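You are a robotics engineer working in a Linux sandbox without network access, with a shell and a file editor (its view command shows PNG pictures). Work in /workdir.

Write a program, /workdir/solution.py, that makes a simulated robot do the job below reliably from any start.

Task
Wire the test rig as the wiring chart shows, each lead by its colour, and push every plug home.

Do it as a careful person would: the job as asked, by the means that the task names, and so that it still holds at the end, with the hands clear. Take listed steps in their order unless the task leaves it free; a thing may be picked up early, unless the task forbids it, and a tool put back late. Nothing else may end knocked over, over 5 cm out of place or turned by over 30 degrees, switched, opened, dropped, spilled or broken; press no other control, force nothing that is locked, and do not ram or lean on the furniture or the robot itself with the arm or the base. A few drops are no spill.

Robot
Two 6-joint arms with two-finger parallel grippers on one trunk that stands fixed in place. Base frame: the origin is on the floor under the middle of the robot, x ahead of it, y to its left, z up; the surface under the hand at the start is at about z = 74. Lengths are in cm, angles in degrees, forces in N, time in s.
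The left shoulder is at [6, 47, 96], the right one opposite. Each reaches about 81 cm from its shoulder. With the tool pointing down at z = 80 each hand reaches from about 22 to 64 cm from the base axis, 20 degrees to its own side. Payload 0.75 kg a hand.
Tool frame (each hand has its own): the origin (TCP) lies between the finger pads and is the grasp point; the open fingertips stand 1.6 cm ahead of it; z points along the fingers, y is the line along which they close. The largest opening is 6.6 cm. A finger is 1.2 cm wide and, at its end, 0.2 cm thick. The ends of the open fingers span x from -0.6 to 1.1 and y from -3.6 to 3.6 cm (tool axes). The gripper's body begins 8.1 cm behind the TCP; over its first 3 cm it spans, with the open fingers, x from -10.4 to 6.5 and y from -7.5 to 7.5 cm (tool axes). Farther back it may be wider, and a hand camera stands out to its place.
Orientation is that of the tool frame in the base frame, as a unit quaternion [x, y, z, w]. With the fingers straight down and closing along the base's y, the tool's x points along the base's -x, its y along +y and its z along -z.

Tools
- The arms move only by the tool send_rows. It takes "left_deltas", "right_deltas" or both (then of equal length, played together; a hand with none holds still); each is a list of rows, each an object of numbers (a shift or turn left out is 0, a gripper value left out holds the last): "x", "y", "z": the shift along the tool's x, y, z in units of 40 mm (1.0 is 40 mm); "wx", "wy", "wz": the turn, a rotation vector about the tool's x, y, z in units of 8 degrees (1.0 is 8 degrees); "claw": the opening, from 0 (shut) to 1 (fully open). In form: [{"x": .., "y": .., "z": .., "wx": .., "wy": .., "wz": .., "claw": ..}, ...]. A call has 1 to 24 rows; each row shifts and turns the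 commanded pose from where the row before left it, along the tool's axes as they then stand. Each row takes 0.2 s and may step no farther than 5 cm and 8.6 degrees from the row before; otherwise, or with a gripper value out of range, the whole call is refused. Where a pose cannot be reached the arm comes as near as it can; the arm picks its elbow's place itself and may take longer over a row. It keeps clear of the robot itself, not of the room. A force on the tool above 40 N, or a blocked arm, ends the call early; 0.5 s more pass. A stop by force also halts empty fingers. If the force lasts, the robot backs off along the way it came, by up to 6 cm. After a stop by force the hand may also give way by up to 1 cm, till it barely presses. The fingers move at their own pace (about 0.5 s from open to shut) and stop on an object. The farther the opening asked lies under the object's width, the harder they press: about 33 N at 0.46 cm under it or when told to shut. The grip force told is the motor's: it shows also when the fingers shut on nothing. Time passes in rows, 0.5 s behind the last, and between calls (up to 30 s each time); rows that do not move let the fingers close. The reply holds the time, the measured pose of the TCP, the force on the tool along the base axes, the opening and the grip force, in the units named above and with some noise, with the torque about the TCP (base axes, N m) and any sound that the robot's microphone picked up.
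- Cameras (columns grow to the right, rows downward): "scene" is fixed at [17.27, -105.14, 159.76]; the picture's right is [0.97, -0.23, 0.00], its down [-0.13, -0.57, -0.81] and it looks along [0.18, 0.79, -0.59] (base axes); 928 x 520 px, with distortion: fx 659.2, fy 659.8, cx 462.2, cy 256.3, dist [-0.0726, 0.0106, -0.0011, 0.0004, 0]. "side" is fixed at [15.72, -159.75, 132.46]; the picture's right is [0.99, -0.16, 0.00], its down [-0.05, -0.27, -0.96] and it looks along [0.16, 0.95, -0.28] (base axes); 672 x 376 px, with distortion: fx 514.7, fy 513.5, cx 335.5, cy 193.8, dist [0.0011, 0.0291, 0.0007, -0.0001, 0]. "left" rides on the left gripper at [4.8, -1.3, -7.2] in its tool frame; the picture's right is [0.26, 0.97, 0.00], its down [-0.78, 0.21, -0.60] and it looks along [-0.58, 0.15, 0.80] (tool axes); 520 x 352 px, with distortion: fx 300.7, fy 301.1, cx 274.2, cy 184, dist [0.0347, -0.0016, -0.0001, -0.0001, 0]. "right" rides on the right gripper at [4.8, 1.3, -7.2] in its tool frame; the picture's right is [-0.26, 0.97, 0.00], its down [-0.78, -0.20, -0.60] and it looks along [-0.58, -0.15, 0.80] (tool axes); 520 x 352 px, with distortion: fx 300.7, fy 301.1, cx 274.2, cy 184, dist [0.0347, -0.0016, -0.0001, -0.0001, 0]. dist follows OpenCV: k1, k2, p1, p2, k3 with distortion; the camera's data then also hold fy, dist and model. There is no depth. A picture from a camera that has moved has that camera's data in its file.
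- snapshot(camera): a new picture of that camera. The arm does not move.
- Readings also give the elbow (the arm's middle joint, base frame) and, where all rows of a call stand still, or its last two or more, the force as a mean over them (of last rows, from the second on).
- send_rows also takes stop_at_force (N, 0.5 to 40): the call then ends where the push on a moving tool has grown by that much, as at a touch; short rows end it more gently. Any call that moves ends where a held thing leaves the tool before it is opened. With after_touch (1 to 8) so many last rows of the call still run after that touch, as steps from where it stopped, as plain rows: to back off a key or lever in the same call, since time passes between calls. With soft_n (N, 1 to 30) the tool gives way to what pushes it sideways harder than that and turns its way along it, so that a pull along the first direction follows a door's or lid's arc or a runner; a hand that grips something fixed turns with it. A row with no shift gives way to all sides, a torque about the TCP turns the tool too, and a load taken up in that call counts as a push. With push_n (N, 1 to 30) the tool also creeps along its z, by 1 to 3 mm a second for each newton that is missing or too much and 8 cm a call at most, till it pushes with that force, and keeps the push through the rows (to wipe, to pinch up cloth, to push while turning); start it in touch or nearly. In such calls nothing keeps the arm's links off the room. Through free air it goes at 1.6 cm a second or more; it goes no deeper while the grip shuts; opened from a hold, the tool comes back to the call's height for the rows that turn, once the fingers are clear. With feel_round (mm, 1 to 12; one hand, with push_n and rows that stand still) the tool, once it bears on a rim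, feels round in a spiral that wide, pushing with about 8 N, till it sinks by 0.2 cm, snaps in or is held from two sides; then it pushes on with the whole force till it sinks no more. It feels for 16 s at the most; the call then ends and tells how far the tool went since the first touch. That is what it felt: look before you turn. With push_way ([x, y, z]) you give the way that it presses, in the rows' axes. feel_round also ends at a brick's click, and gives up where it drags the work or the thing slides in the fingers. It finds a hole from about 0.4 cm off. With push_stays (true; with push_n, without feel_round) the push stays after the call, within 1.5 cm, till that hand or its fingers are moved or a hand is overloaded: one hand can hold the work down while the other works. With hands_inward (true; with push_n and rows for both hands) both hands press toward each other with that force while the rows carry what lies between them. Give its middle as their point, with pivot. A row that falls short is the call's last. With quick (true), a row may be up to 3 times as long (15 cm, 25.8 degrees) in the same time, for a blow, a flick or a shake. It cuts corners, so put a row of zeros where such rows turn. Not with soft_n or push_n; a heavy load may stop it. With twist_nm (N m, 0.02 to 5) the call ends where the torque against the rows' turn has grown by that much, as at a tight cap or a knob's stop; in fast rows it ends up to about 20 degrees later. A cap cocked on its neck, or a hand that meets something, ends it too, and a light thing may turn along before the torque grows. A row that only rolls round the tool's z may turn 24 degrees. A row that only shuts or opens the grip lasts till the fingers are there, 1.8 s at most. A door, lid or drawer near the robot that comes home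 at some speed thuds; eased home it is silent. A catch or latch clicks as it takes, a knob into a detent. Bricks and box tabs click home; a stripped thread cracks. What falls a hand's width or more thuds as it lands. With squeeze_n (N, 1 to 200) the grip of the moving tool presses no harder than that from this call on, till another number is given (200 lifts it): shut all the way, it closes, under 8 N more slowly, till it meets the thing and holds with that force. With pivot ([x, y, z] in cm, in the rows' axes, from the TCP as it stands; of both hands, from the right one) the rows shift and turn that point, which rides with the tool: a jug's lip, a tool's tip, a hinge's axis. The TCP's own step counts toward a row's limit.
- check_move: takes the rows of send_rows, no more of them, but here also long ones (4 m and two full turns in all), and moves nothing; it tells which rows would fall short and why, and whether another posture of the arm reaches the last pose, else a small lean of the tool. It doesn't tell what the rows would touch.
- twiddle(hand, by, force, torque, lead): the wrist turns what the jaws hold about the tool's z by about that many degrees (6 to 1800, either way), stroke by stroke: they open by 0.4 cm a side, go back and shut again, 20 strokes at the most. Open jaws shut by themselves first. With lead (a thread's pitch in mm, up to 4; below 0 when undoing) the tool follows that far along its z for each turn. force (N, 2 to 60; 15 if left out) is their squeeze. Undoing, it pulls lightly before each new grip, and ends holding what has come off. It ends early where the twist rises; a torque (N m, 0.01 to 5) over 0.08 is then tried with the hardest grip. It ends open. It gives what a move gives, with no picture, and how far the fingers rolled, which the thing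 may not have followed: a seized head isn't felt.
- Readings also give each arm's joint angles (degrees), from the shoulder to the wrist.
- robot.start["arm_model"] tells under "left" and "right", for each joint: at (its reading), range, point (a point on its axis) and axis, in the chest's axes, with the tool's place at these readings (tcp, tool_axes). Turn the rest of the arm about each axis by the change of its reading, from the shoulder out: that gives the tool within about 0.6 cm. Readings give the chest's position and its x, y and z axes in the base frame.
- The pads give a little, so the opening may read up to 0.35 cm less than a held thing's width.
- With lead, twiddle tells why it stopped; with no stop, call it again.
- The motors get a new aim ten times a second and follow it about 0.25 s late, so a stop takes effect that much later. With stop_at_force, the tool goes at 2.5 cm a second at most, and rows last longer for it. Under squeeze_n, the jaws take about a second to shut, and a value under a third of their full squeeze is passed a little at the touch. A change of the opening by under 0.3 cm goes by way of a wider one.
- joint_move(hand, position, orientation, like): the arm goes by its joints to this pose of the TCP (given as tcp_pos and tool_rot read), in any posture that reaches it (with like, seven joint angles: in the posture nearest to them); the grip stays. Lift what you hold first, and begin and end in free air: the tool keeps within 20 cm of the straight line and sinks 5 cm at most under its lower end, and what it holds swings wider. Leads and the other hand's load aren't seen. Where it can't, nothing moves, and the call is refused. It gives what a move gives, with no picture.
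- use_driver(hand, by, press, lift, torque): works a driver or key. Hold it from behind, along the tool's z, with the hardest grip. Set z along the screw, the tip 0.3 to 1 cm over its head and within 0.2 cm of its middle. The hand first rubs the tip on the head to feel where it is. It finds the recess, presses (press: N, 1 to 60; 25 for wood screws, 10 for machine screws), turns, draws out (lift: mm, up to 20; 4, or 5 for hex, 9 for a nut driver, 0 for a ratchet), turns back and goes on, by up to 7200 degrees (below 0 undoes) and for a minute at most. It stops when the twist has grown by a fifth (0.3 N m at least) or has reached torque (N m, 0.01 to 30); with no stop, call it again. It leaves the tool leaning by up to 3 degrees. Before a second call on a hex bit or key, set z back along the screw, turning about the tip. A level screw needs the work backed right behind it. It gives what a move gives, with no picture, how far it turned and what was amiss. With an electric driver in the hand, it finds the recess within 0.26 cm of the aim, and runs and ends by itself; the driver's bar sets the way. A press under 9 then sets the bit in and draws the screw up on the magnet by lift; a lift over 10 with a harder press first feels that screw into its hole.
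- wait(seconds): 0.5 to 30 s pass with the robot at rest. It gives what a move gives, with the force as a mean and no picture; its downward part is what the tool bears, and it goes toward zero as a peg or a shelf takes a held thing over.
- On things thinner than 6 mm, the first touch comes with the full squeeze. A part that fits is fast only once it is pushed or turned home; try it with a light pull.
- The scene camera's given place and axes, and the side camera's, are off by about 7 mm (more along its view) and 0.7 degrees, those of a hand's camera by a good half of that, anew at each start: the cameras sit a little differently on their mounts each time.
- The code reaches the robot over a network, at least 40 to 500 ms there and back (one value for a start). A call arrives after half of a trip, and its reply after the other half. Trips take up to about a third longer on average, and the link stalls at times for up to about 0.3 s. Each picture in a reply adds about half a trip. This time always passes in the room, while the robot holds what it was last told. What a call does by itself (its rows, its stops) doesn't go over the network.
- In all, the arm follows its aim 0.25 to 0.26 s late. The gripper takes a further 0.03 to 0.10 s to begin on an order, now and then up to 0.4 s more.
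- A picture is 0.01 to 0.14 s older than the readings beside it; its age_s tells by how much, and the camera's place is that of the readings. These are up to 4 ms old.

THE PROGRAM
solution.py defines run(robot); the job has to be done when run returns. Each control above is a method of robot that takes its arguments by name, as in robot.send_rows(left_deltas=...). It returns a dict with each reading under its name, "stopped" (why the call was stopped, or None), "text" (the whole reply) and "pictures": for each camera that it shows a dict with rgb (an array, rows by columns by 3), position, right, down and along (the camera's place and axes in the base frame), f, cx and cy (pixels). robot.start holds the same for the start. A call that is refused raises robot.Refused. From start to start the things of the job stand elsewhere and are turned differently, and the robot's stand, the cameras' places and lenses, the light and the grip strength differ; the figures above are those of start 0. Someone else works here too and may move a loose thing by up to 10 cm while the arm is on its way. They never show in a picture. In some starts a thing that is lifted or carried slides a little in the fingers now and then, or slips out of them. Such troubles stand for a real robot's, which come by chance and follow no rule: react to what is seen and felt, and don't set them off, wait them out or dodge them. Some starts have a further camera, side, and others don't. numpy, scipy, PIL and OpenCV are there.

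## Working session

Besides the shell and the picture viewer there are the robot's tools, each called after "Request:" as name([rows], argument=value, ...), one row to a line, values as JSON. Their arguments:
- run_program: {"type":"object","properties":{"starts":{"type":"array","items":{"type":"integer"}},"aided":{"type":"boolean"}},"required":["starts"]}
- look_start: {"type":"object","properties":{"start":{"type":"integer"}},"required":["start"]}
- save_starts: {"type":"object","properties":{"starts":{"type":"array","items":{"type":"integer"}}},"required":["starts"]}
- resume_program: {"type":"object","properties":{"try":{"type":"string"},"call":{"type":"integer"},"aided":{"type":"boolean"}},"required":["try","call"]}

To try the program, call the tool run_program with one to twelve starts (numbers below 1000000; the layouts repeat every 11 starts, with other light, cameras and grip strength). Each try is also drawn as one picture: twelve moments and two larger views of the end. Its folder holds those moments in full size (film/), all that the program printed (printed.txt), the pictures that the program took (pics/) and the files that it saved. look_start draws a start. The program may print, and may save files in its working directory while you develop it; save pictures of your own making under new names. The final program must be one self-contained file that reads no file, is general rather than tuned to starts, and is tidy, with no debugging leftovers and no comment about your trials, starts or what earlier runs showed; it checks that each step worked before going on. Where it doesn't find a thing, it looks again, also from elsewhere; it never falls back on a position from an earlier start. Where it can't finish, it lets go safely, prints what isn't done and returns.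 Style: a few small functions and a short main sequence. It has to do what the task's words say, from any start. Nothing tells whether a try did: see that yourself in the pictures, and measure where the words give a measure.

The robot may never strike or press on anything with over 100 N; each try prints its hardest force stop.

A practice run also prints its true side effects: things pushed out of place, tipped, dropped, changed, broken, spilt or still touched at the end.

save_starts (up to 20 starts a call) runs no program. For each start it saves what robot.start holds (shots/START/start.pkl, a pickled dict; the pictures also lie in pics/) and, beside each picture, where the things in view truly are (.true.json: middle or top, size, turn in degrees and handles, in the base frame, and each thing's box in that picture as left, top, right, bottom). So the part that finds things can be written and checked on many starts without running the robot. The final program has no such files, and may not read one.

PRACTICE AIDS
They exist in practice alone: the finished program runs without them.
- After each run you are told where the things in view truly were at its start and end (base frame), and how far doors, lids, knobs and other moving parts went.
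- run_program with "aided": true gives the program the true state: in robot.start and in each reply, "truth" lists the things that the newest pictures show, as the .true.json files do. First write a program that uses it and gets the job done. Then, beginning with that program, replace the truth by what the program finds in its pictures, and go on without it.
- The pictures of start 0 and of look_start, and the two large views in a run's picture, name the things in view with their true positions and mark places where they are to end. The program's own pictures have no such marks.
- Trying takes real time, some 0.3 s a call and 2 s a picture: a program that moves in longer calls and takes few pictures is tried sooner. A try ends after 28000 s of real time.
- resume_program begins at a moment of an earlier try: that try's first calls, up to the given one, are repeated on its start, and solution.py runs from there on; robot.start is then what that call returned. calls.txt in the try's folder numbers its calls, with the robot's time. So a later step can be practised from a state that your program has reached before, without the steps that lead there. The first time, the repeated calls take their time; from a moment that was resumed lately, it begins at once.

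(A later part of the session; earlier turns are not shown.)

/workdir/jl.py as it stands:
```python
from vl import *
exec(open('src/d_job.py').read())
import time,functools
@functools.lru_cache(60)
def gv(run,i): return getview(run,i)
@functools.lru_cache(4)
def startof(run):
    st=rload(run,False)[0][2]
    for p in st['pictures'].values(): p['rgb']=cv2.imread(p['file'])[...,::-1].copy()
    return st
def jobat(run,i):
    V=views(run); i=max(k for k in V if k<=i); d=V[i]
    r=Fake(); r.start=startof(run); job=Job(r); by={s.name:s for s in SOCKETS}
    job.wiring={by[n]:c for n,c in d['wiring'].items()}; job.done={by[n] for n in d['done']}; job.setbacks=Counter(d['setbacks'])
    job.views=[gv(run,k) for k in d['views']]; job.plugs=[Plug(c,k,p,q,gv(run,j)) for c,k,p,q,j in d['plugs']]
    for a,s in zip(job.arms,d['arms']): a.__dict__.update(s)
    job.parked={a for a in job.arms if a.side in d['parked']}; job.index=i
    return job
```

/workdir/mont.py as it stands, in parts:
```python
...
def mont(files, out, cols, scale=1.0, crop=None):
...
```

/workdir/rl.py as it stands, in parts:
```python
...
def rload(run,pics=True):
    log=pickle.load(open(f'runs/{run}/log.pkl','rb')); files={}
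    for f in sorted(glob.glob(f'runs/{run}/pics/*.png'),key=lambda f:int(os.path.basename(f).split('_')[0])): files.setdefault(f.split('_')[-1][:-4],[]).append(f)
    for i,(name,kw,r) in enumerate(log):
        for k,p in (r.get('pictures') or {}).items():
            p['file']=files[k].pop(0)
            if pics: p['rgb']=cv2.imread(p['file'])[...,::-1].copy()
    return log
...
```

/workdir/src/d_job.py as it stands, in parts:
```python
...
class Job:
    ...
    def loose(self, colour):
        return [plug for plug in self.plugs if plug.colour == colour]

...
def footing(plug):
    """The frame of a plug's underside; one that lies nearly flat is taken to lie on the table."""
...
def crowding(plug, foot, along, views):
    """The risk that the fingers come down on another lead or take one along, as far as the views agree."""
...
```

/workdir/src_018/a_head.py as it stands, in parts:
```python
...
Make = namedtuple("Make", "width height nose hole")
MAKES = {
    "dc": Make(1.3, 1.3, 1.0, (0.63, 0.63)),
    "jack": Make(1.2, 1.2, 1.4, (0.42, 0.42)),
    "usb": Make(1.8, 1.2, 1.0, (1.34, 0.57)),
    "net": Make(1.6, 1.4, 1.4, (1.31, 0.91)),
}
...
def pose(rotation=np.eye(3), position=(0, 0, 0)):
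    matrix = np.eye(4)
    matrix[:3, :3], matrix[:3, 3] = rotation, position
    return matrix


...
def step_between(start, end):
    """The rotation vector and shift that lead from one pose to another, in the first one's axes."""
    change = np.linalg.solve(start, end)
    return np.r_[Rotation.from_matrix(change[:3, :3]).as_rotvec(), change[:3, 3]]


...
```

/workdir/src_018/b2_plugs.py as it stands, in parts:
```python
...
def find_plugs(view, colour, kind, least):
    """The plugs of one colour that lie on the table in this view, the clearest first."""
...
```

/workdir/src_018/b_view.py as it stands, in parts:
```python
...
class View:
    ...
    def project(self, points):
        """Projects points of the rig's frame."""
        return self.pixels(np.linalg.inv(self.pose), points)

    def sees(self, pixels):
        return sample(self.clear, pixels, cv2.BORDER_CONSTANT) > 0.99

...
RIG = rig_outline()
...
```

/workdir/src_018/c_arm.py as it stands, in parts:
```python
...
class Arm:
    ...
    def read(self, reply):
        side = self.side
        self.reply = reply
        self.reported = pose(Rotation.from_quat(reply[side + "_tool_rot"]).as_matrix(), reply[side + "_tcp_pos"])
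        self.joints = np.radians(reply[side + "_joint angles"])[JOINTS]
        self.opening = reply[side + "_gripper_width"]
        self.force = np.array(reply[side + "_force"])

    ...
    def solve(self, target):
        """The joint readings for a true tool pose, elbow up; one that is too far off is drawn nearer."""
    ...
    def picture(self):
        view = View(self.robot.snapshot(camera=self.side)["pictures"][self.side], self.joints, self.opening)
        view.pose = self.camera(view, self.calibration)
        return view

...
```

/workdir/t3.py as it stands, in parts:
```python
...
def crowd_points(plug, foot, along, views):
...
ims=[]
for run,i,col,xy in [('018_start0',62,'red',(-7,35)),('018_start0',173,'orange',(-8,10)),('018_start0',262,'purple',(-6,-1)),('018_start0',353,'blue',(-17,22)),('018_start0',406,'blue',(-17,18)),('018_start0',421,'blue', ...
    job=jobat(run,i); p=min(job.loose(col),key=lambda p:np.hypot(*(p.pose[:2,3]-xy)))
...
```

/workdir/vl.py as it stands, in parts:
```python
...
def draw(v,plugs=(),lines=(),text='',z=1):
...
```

```bash
cd /workdir && python - <<'E'
s=open('t3.py').read()
a=s.index("for run,i,col,xy in"); 
open('t3b.py','w').write(s[:a]+'''
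for run,i,col,xy in [('018_start2',83,'white',(-5,-7)),('018_start2',234,'yellow',(-7,-25)),('018_start3',363,'purple',(-9,3)),('018_start3',378,'purple',(-10,2)),('018_start1',366,'purple',(-9,2)),('018_start1',104,'orange',(-6,11))]:
    job=jobat(run,i); p=min(job.loose(col),key=lambda p:np.hypot(*(p.pose[:2,3]-xy)))
    pts,tk=crowd_points(p,footing(p),-0.4,[p.view])
    print(run,i,col,crowding(p,footing(p),-0.4,[p.view]),tk.sum(1), job.setbacks)
    ims.append(draw(p.view,[p],[pts[tk.any(0)]] if tk.any() else [],col))
MAKES['edge']=Make(1.2,1.8,1.0,(1,1))
for run,i in [('018_start1',467),('018_start1',503),('018_start2',601),('018_start2',603),('018_start2',101),('018_start3',378)]:
    v=gv(run,i); a=find_plugs(v,'purple','usb',0.1); b=find_plugs(v,'purple','edge',0.1)
    print(i,[(p.pose[:2,3].round(1),round(p.quality,2)) for p in a],[(p.pose[:2,3].round(1),round(p.quality,2)) for p in b])
    if len(ims)<9: ims.append(draw(v,b))
mont(ims,'v/a.png',3,1)
''')
E
python t3b.py; grep -E "^8[3-5] " runs/018_start2/notes.txt
```

```text
018_start2 83 white 0.0 [0 0 0 0 0 0 0] Counter({('orange', 0): 0, 'orange': 0})
018_start2 234 yellow 2.25 [0 0 0 3 0 0 0] Counter({('white', -1): 0.5, ('orange', 0): 0, 'orange': 0, 'white': 0, ('white', 0): 0, ('green', 0): 0, 'green': 0})
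018_start3 363 purple 2.6292134831460676 [0 0 0 0 0 0 6] Counter({('orange', -1): 0.5, ('red', 0): 0, 'red': 0, 'orange': 0, ('orange', 0): 0, ('blue', 0): 0, 'blue': 0, ('white', 0): 0, 'white': 0, ('green', 0): 0, 'green': 0, ('purple', 0): 0, 'purple': 0})
018_start3 378 purple 2.25 [0 0 0 0 0 0 3] Counter({('orange', -1): 0.5, ('purple', -2): 0.5, ('red', 0): 0, 'red': 0, 'orange': 0, ('orange', 0): 0, ('blue', 0): 0, 'blue': 0, ('white', 0): 0, 'white': 0, ('green', 0): 0, 'green': 0, ('purple', 0): 0.0, 'purple': 0.0})
018_start1 366 purple 3.8873239436619715 [ 0  0  0  0  0  0 12] Counter({('green', -5): 0.5, ('green', -2): 0.5, 'purple': 0.15, ('red', 0): 0, 'red': 0, ('orange', 0): 0, 'orange': 0, ('white', 0): 0, 'white': 0, ('yellow', 0): 0, 'yellow': 0, ('green', 0): 0, 'green': 0})
018_start1 104 orange 4.0891719745222925 [17  0  0  0  0  0  0] Counter({('red', 0): 0, 'red': 0, ('orange', 0): 0, 'orange': 0})
467 [(array([-10.2,  -3.1]), np.float64(0.37)), (array([-11.4,   6.2]), np.float64(0.33))] [(array([-10.4,  -3. ]), np.float64(0.84)), (array([-12.,   6.]), np.float64(0.52))]
503 [(array([-10.2,  -3.2]), np.float64(0.3))] [(array([-10.3,  -2.9]), np.float64(0.88))]
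601 [(array([-23.2,  -4.3]), np.float64(0.34))] [(array([-23.4,  -4.4]), np.float64(0.68))]
603 [(array([-23.7,  -2.9]), np.float64(0.3)), (array([-11.8,  -2.5]), np.float64(0.25)), (array([-23.4,  -5.8]), np.float64(0.22))] [(array([-23.7,  -3.9]), np.float64(0.78)), (array([-12.5,  -4. ]), np.float64(0.16))]
101 [(array([-3.2,  5.6]), np.float64(0.88)), (array([-2.6, -0.6]), np.float64(0.87))] [(array([-3.1, -0.4]), np.float64(0.61)), (array([-3.8,  5.5]), np.float64(0.59))]
378 [(array([-9.9,  1.6]), np.float64(0.46))] [(array([-10.2,   1.7]), np.float64(0.38))]
83 reg 1.10 45 0.32 [-0.   -0.11 -0.03]
83 regret bl3.0 gr3.8 pu4.9 re2.8 wh0.0 ye2.8
85 depth 0.69 [-10.47  -3.18   0.31   0.12   0.44   0.42]
85 DO right (-2.30 2 False) False 2.09 [-5.48 -7.4   0.59] 2.75 -0.01
```

View /workdir/v/a.png

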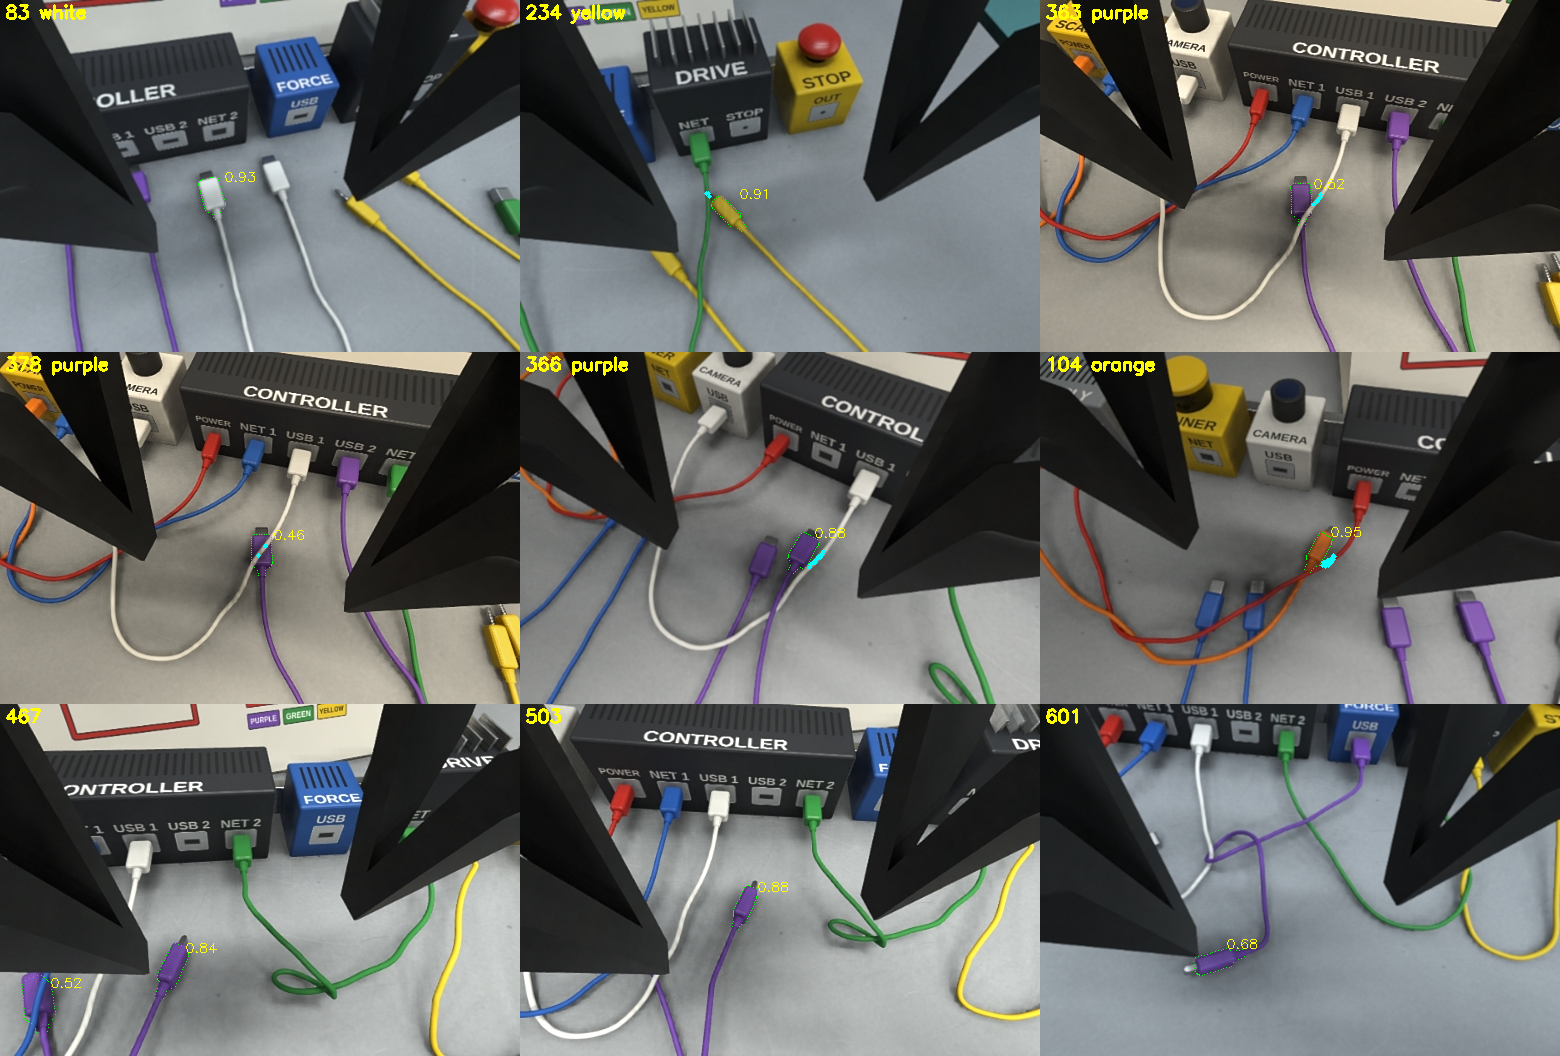

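```bash
cd /workdir && for s in 0 1 2 3; do echo == $s; grep " reg " runs/018_start$s/notes.txt | awk '$5<0.5{printf "%s(%s,%s,%s) ", $1,$3,$4,$5}'; echo; done; cat > t4.py <<'E'
from jl import *
ims=[]
for run,i in [('018_start2',83),('018_start2',85),('018_start2',98),('018_start2',104),('018_start2',441),('018_start1',467)]:
    v=gv(run,i); im=cv2.resize(v.picture['rgb'][...,::-1],None,fx=1,fy=1)
    px=v.project(RIG.points); 
    for (x,y),ok in zip(px,v.sees(px)):
        if ok: cv2.circle(im,(int(x+.5),int(y+.5)),0,(0,255,0),-1)
    ims.append(im[::-1,::-1][:200,60:460].copy())
mont(ims,'v/a.png',2,2)
E
python t4.py
```

```text
== 0
48(1.50,21,0.48) 303(0.90,7,0.10) 553(1.10,14,0.45) 577(0.90,13,0.20) 
== 1
347(1.10,17,0.40) 409(1.00,13,0.38) 
== 2
83(1.10,45,0.32) 
== 3
135(1.10,19,0.49) 
```

View /workdir/v/a.png

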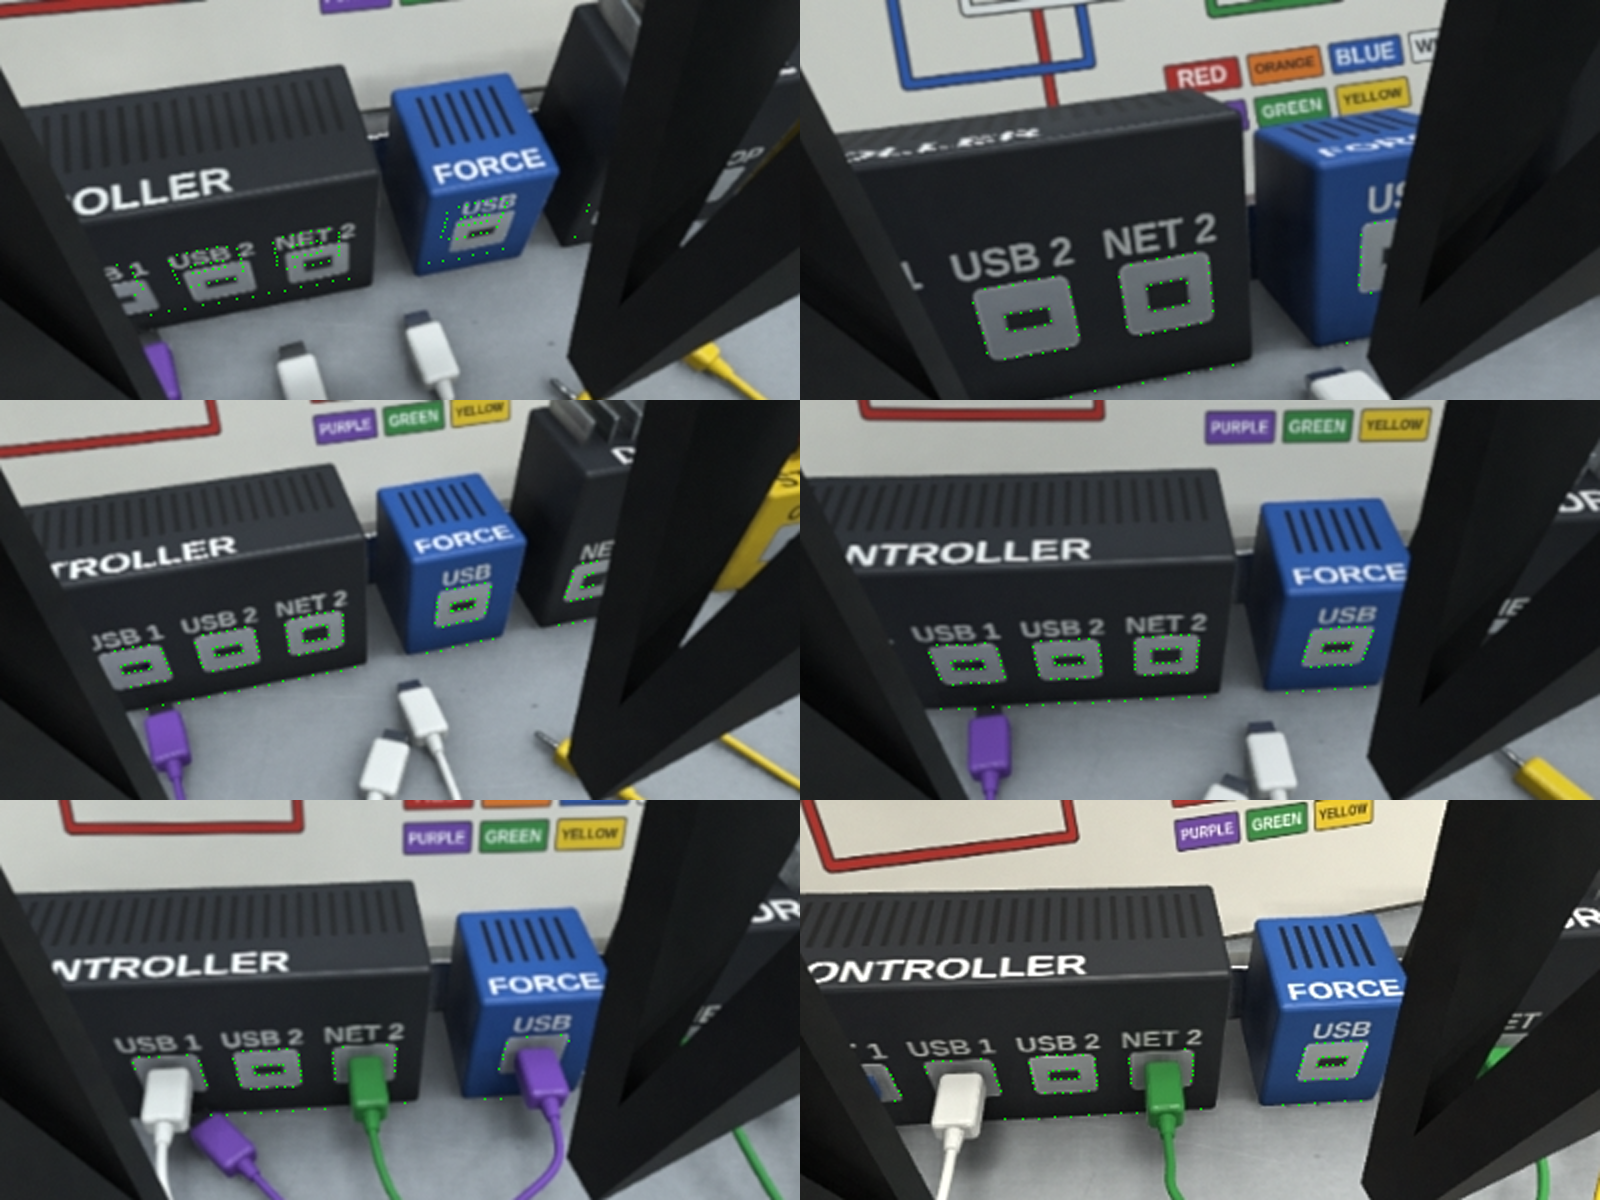

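```bash
cd /workdir && cat > t5.py <<'E'
from jl import *
for run in ['018_start%d'%s for s in range(4)]:
    log=rload(run,False); st=log[0][2]; out=[]
    def tp(r,s): return pose(Rotation.from_quat(r[s+'_tool_rot']).as_matrix(), r[s+'_tcp_pos'])
    def cp(p): return pose(Rotation.from_matrix(np.array([p['right'],p['down'],p['along']]).T).as_matrix(),p['position'])
    M={s:np.linalg.solve(tp(st,s),cp(st['pictures'][s])) for s in ('left','right')}
    for i,(n,k,r) in enumerate(log):
        if n=='snapshot' and log[i-1][0]=='send_rows':
            s=k['camera']; d=step_between(tp(log[i-1][2],s)@M[s],cp(r['pictures'][s]))
            out.append((np.linalg.norm(d[3:]),np.degrees(np.linalg.norm(d[:3])),i,r['pictures'][s].get('age_s')))
    out.sort(reverse=True); print(run,np.median([o[0] for o in out]),[tuple(np.round(o,2).tolist()) for o in out[:5]])
log=rload('018_start2',False)
for i in range(79,85): 
    n,k,r=log[i]; print(i,n,list(k),len(list(k.values())[0]),r.get('time_s'),r.get('right_tcp_pos'),r.get('right_joint angles'),r.get('right_force'))
print(log[82][2]['text'][-400:])
E
python t5.py
```

```text
018_start0 0.05386400102661352 [(0.23, 0.15, 308.0, 0.04), (0.2, 0.27, 262.0, 0.04), (0.15, 0.19, 240.0, 0.04), (0.14, 0.28, 421.0, 0.04), (0.13, 0.26, 303.0, 0.03)]
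018_start1 0.04341856321209216 [(0.14, 0.11, 20.0, 0.1), (0.12, 0.16, 440.0, 0.1), (0.11, 0.19, 162.0, 0.09), (0.11, 0.07, 308.0, 0.09), (0.1, 0.09, 174.0, 0.09)]
018_start2 0.05166584516222349 [(0.15, 0.22, 698.0, 0.03), (0.14, 0.19, 603.0, 0.04), (0.14, 0.23, 713.0, 0.03), (0.12, 0.09, 598.0, 0.04), (0.12, 0.05, 730.0, 0.02)]
018_start3 0.06515090459355256 [(0.18, 0.14, 177.0, 0.08), (0.17, 0.06, 58.0, 0.09), (0.14, 0.09, 313.0, 0.09), (0.14, 0.08, 100.0, 0.07), (0.14, 0.29, 247.0, 0.07)]
79 send_rows ['left_deltas'] 3 102.9 [31.28, -36.85, 95.99] [22.4, -11.2, 0.0, 122.0, -0.7, 71.6, 22.7] [-0.3, 0.8, 0.4]
80 snapshot ['camera'] 4 None None None None
81 send_rows ['left_deltas'] 8 106.6 [31.28, -36.85, 95.99] [22.4, -11.2, 0.0, 122.0, -0.7, 71.6, 22.7] [1.2, 0.4, -0.1]
82 send_rows ['right_deltas'] 11 109.5 [43.57, -7.07, 91.56] [45.1, 57.6, 0.0, 24.5, 4.8, 107.8, 46.6] [4.2, 3.4, 1.6]
83 snapshot ['camera'] 5 None None None None
84 send_rows ['right_deltas'] 8 113.0 [46.16, -6.68, 80.65] [52.4, 44.9, 0.0, 73.7, -28.1, 50.2, 65.6] [1.8, 0.4, 2.5]
04, 0.995, -0.033, -0.089]
right_force: [4.2, 3.4, 1.6]
right_torque: [-0.21, 0.07, 0.0]
right_gripper_width: 6.6
right_grip_force: 0.1
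right_joint angles: [45.1, 57.6, 0.0, 24.5, 4.8, 107.8, 46.6]
right_elbow: [25.98, -26.87, 106.92]
right joints allow a turn about the tool's z of: [120.0, -220.0]
chest position: [0.01, -0.01, 95.99]
chest axes: [[1.0, 0.0, 0.0], [0.0, 1.0, 0.0], [0.0, 0.0, 1.0]]
```

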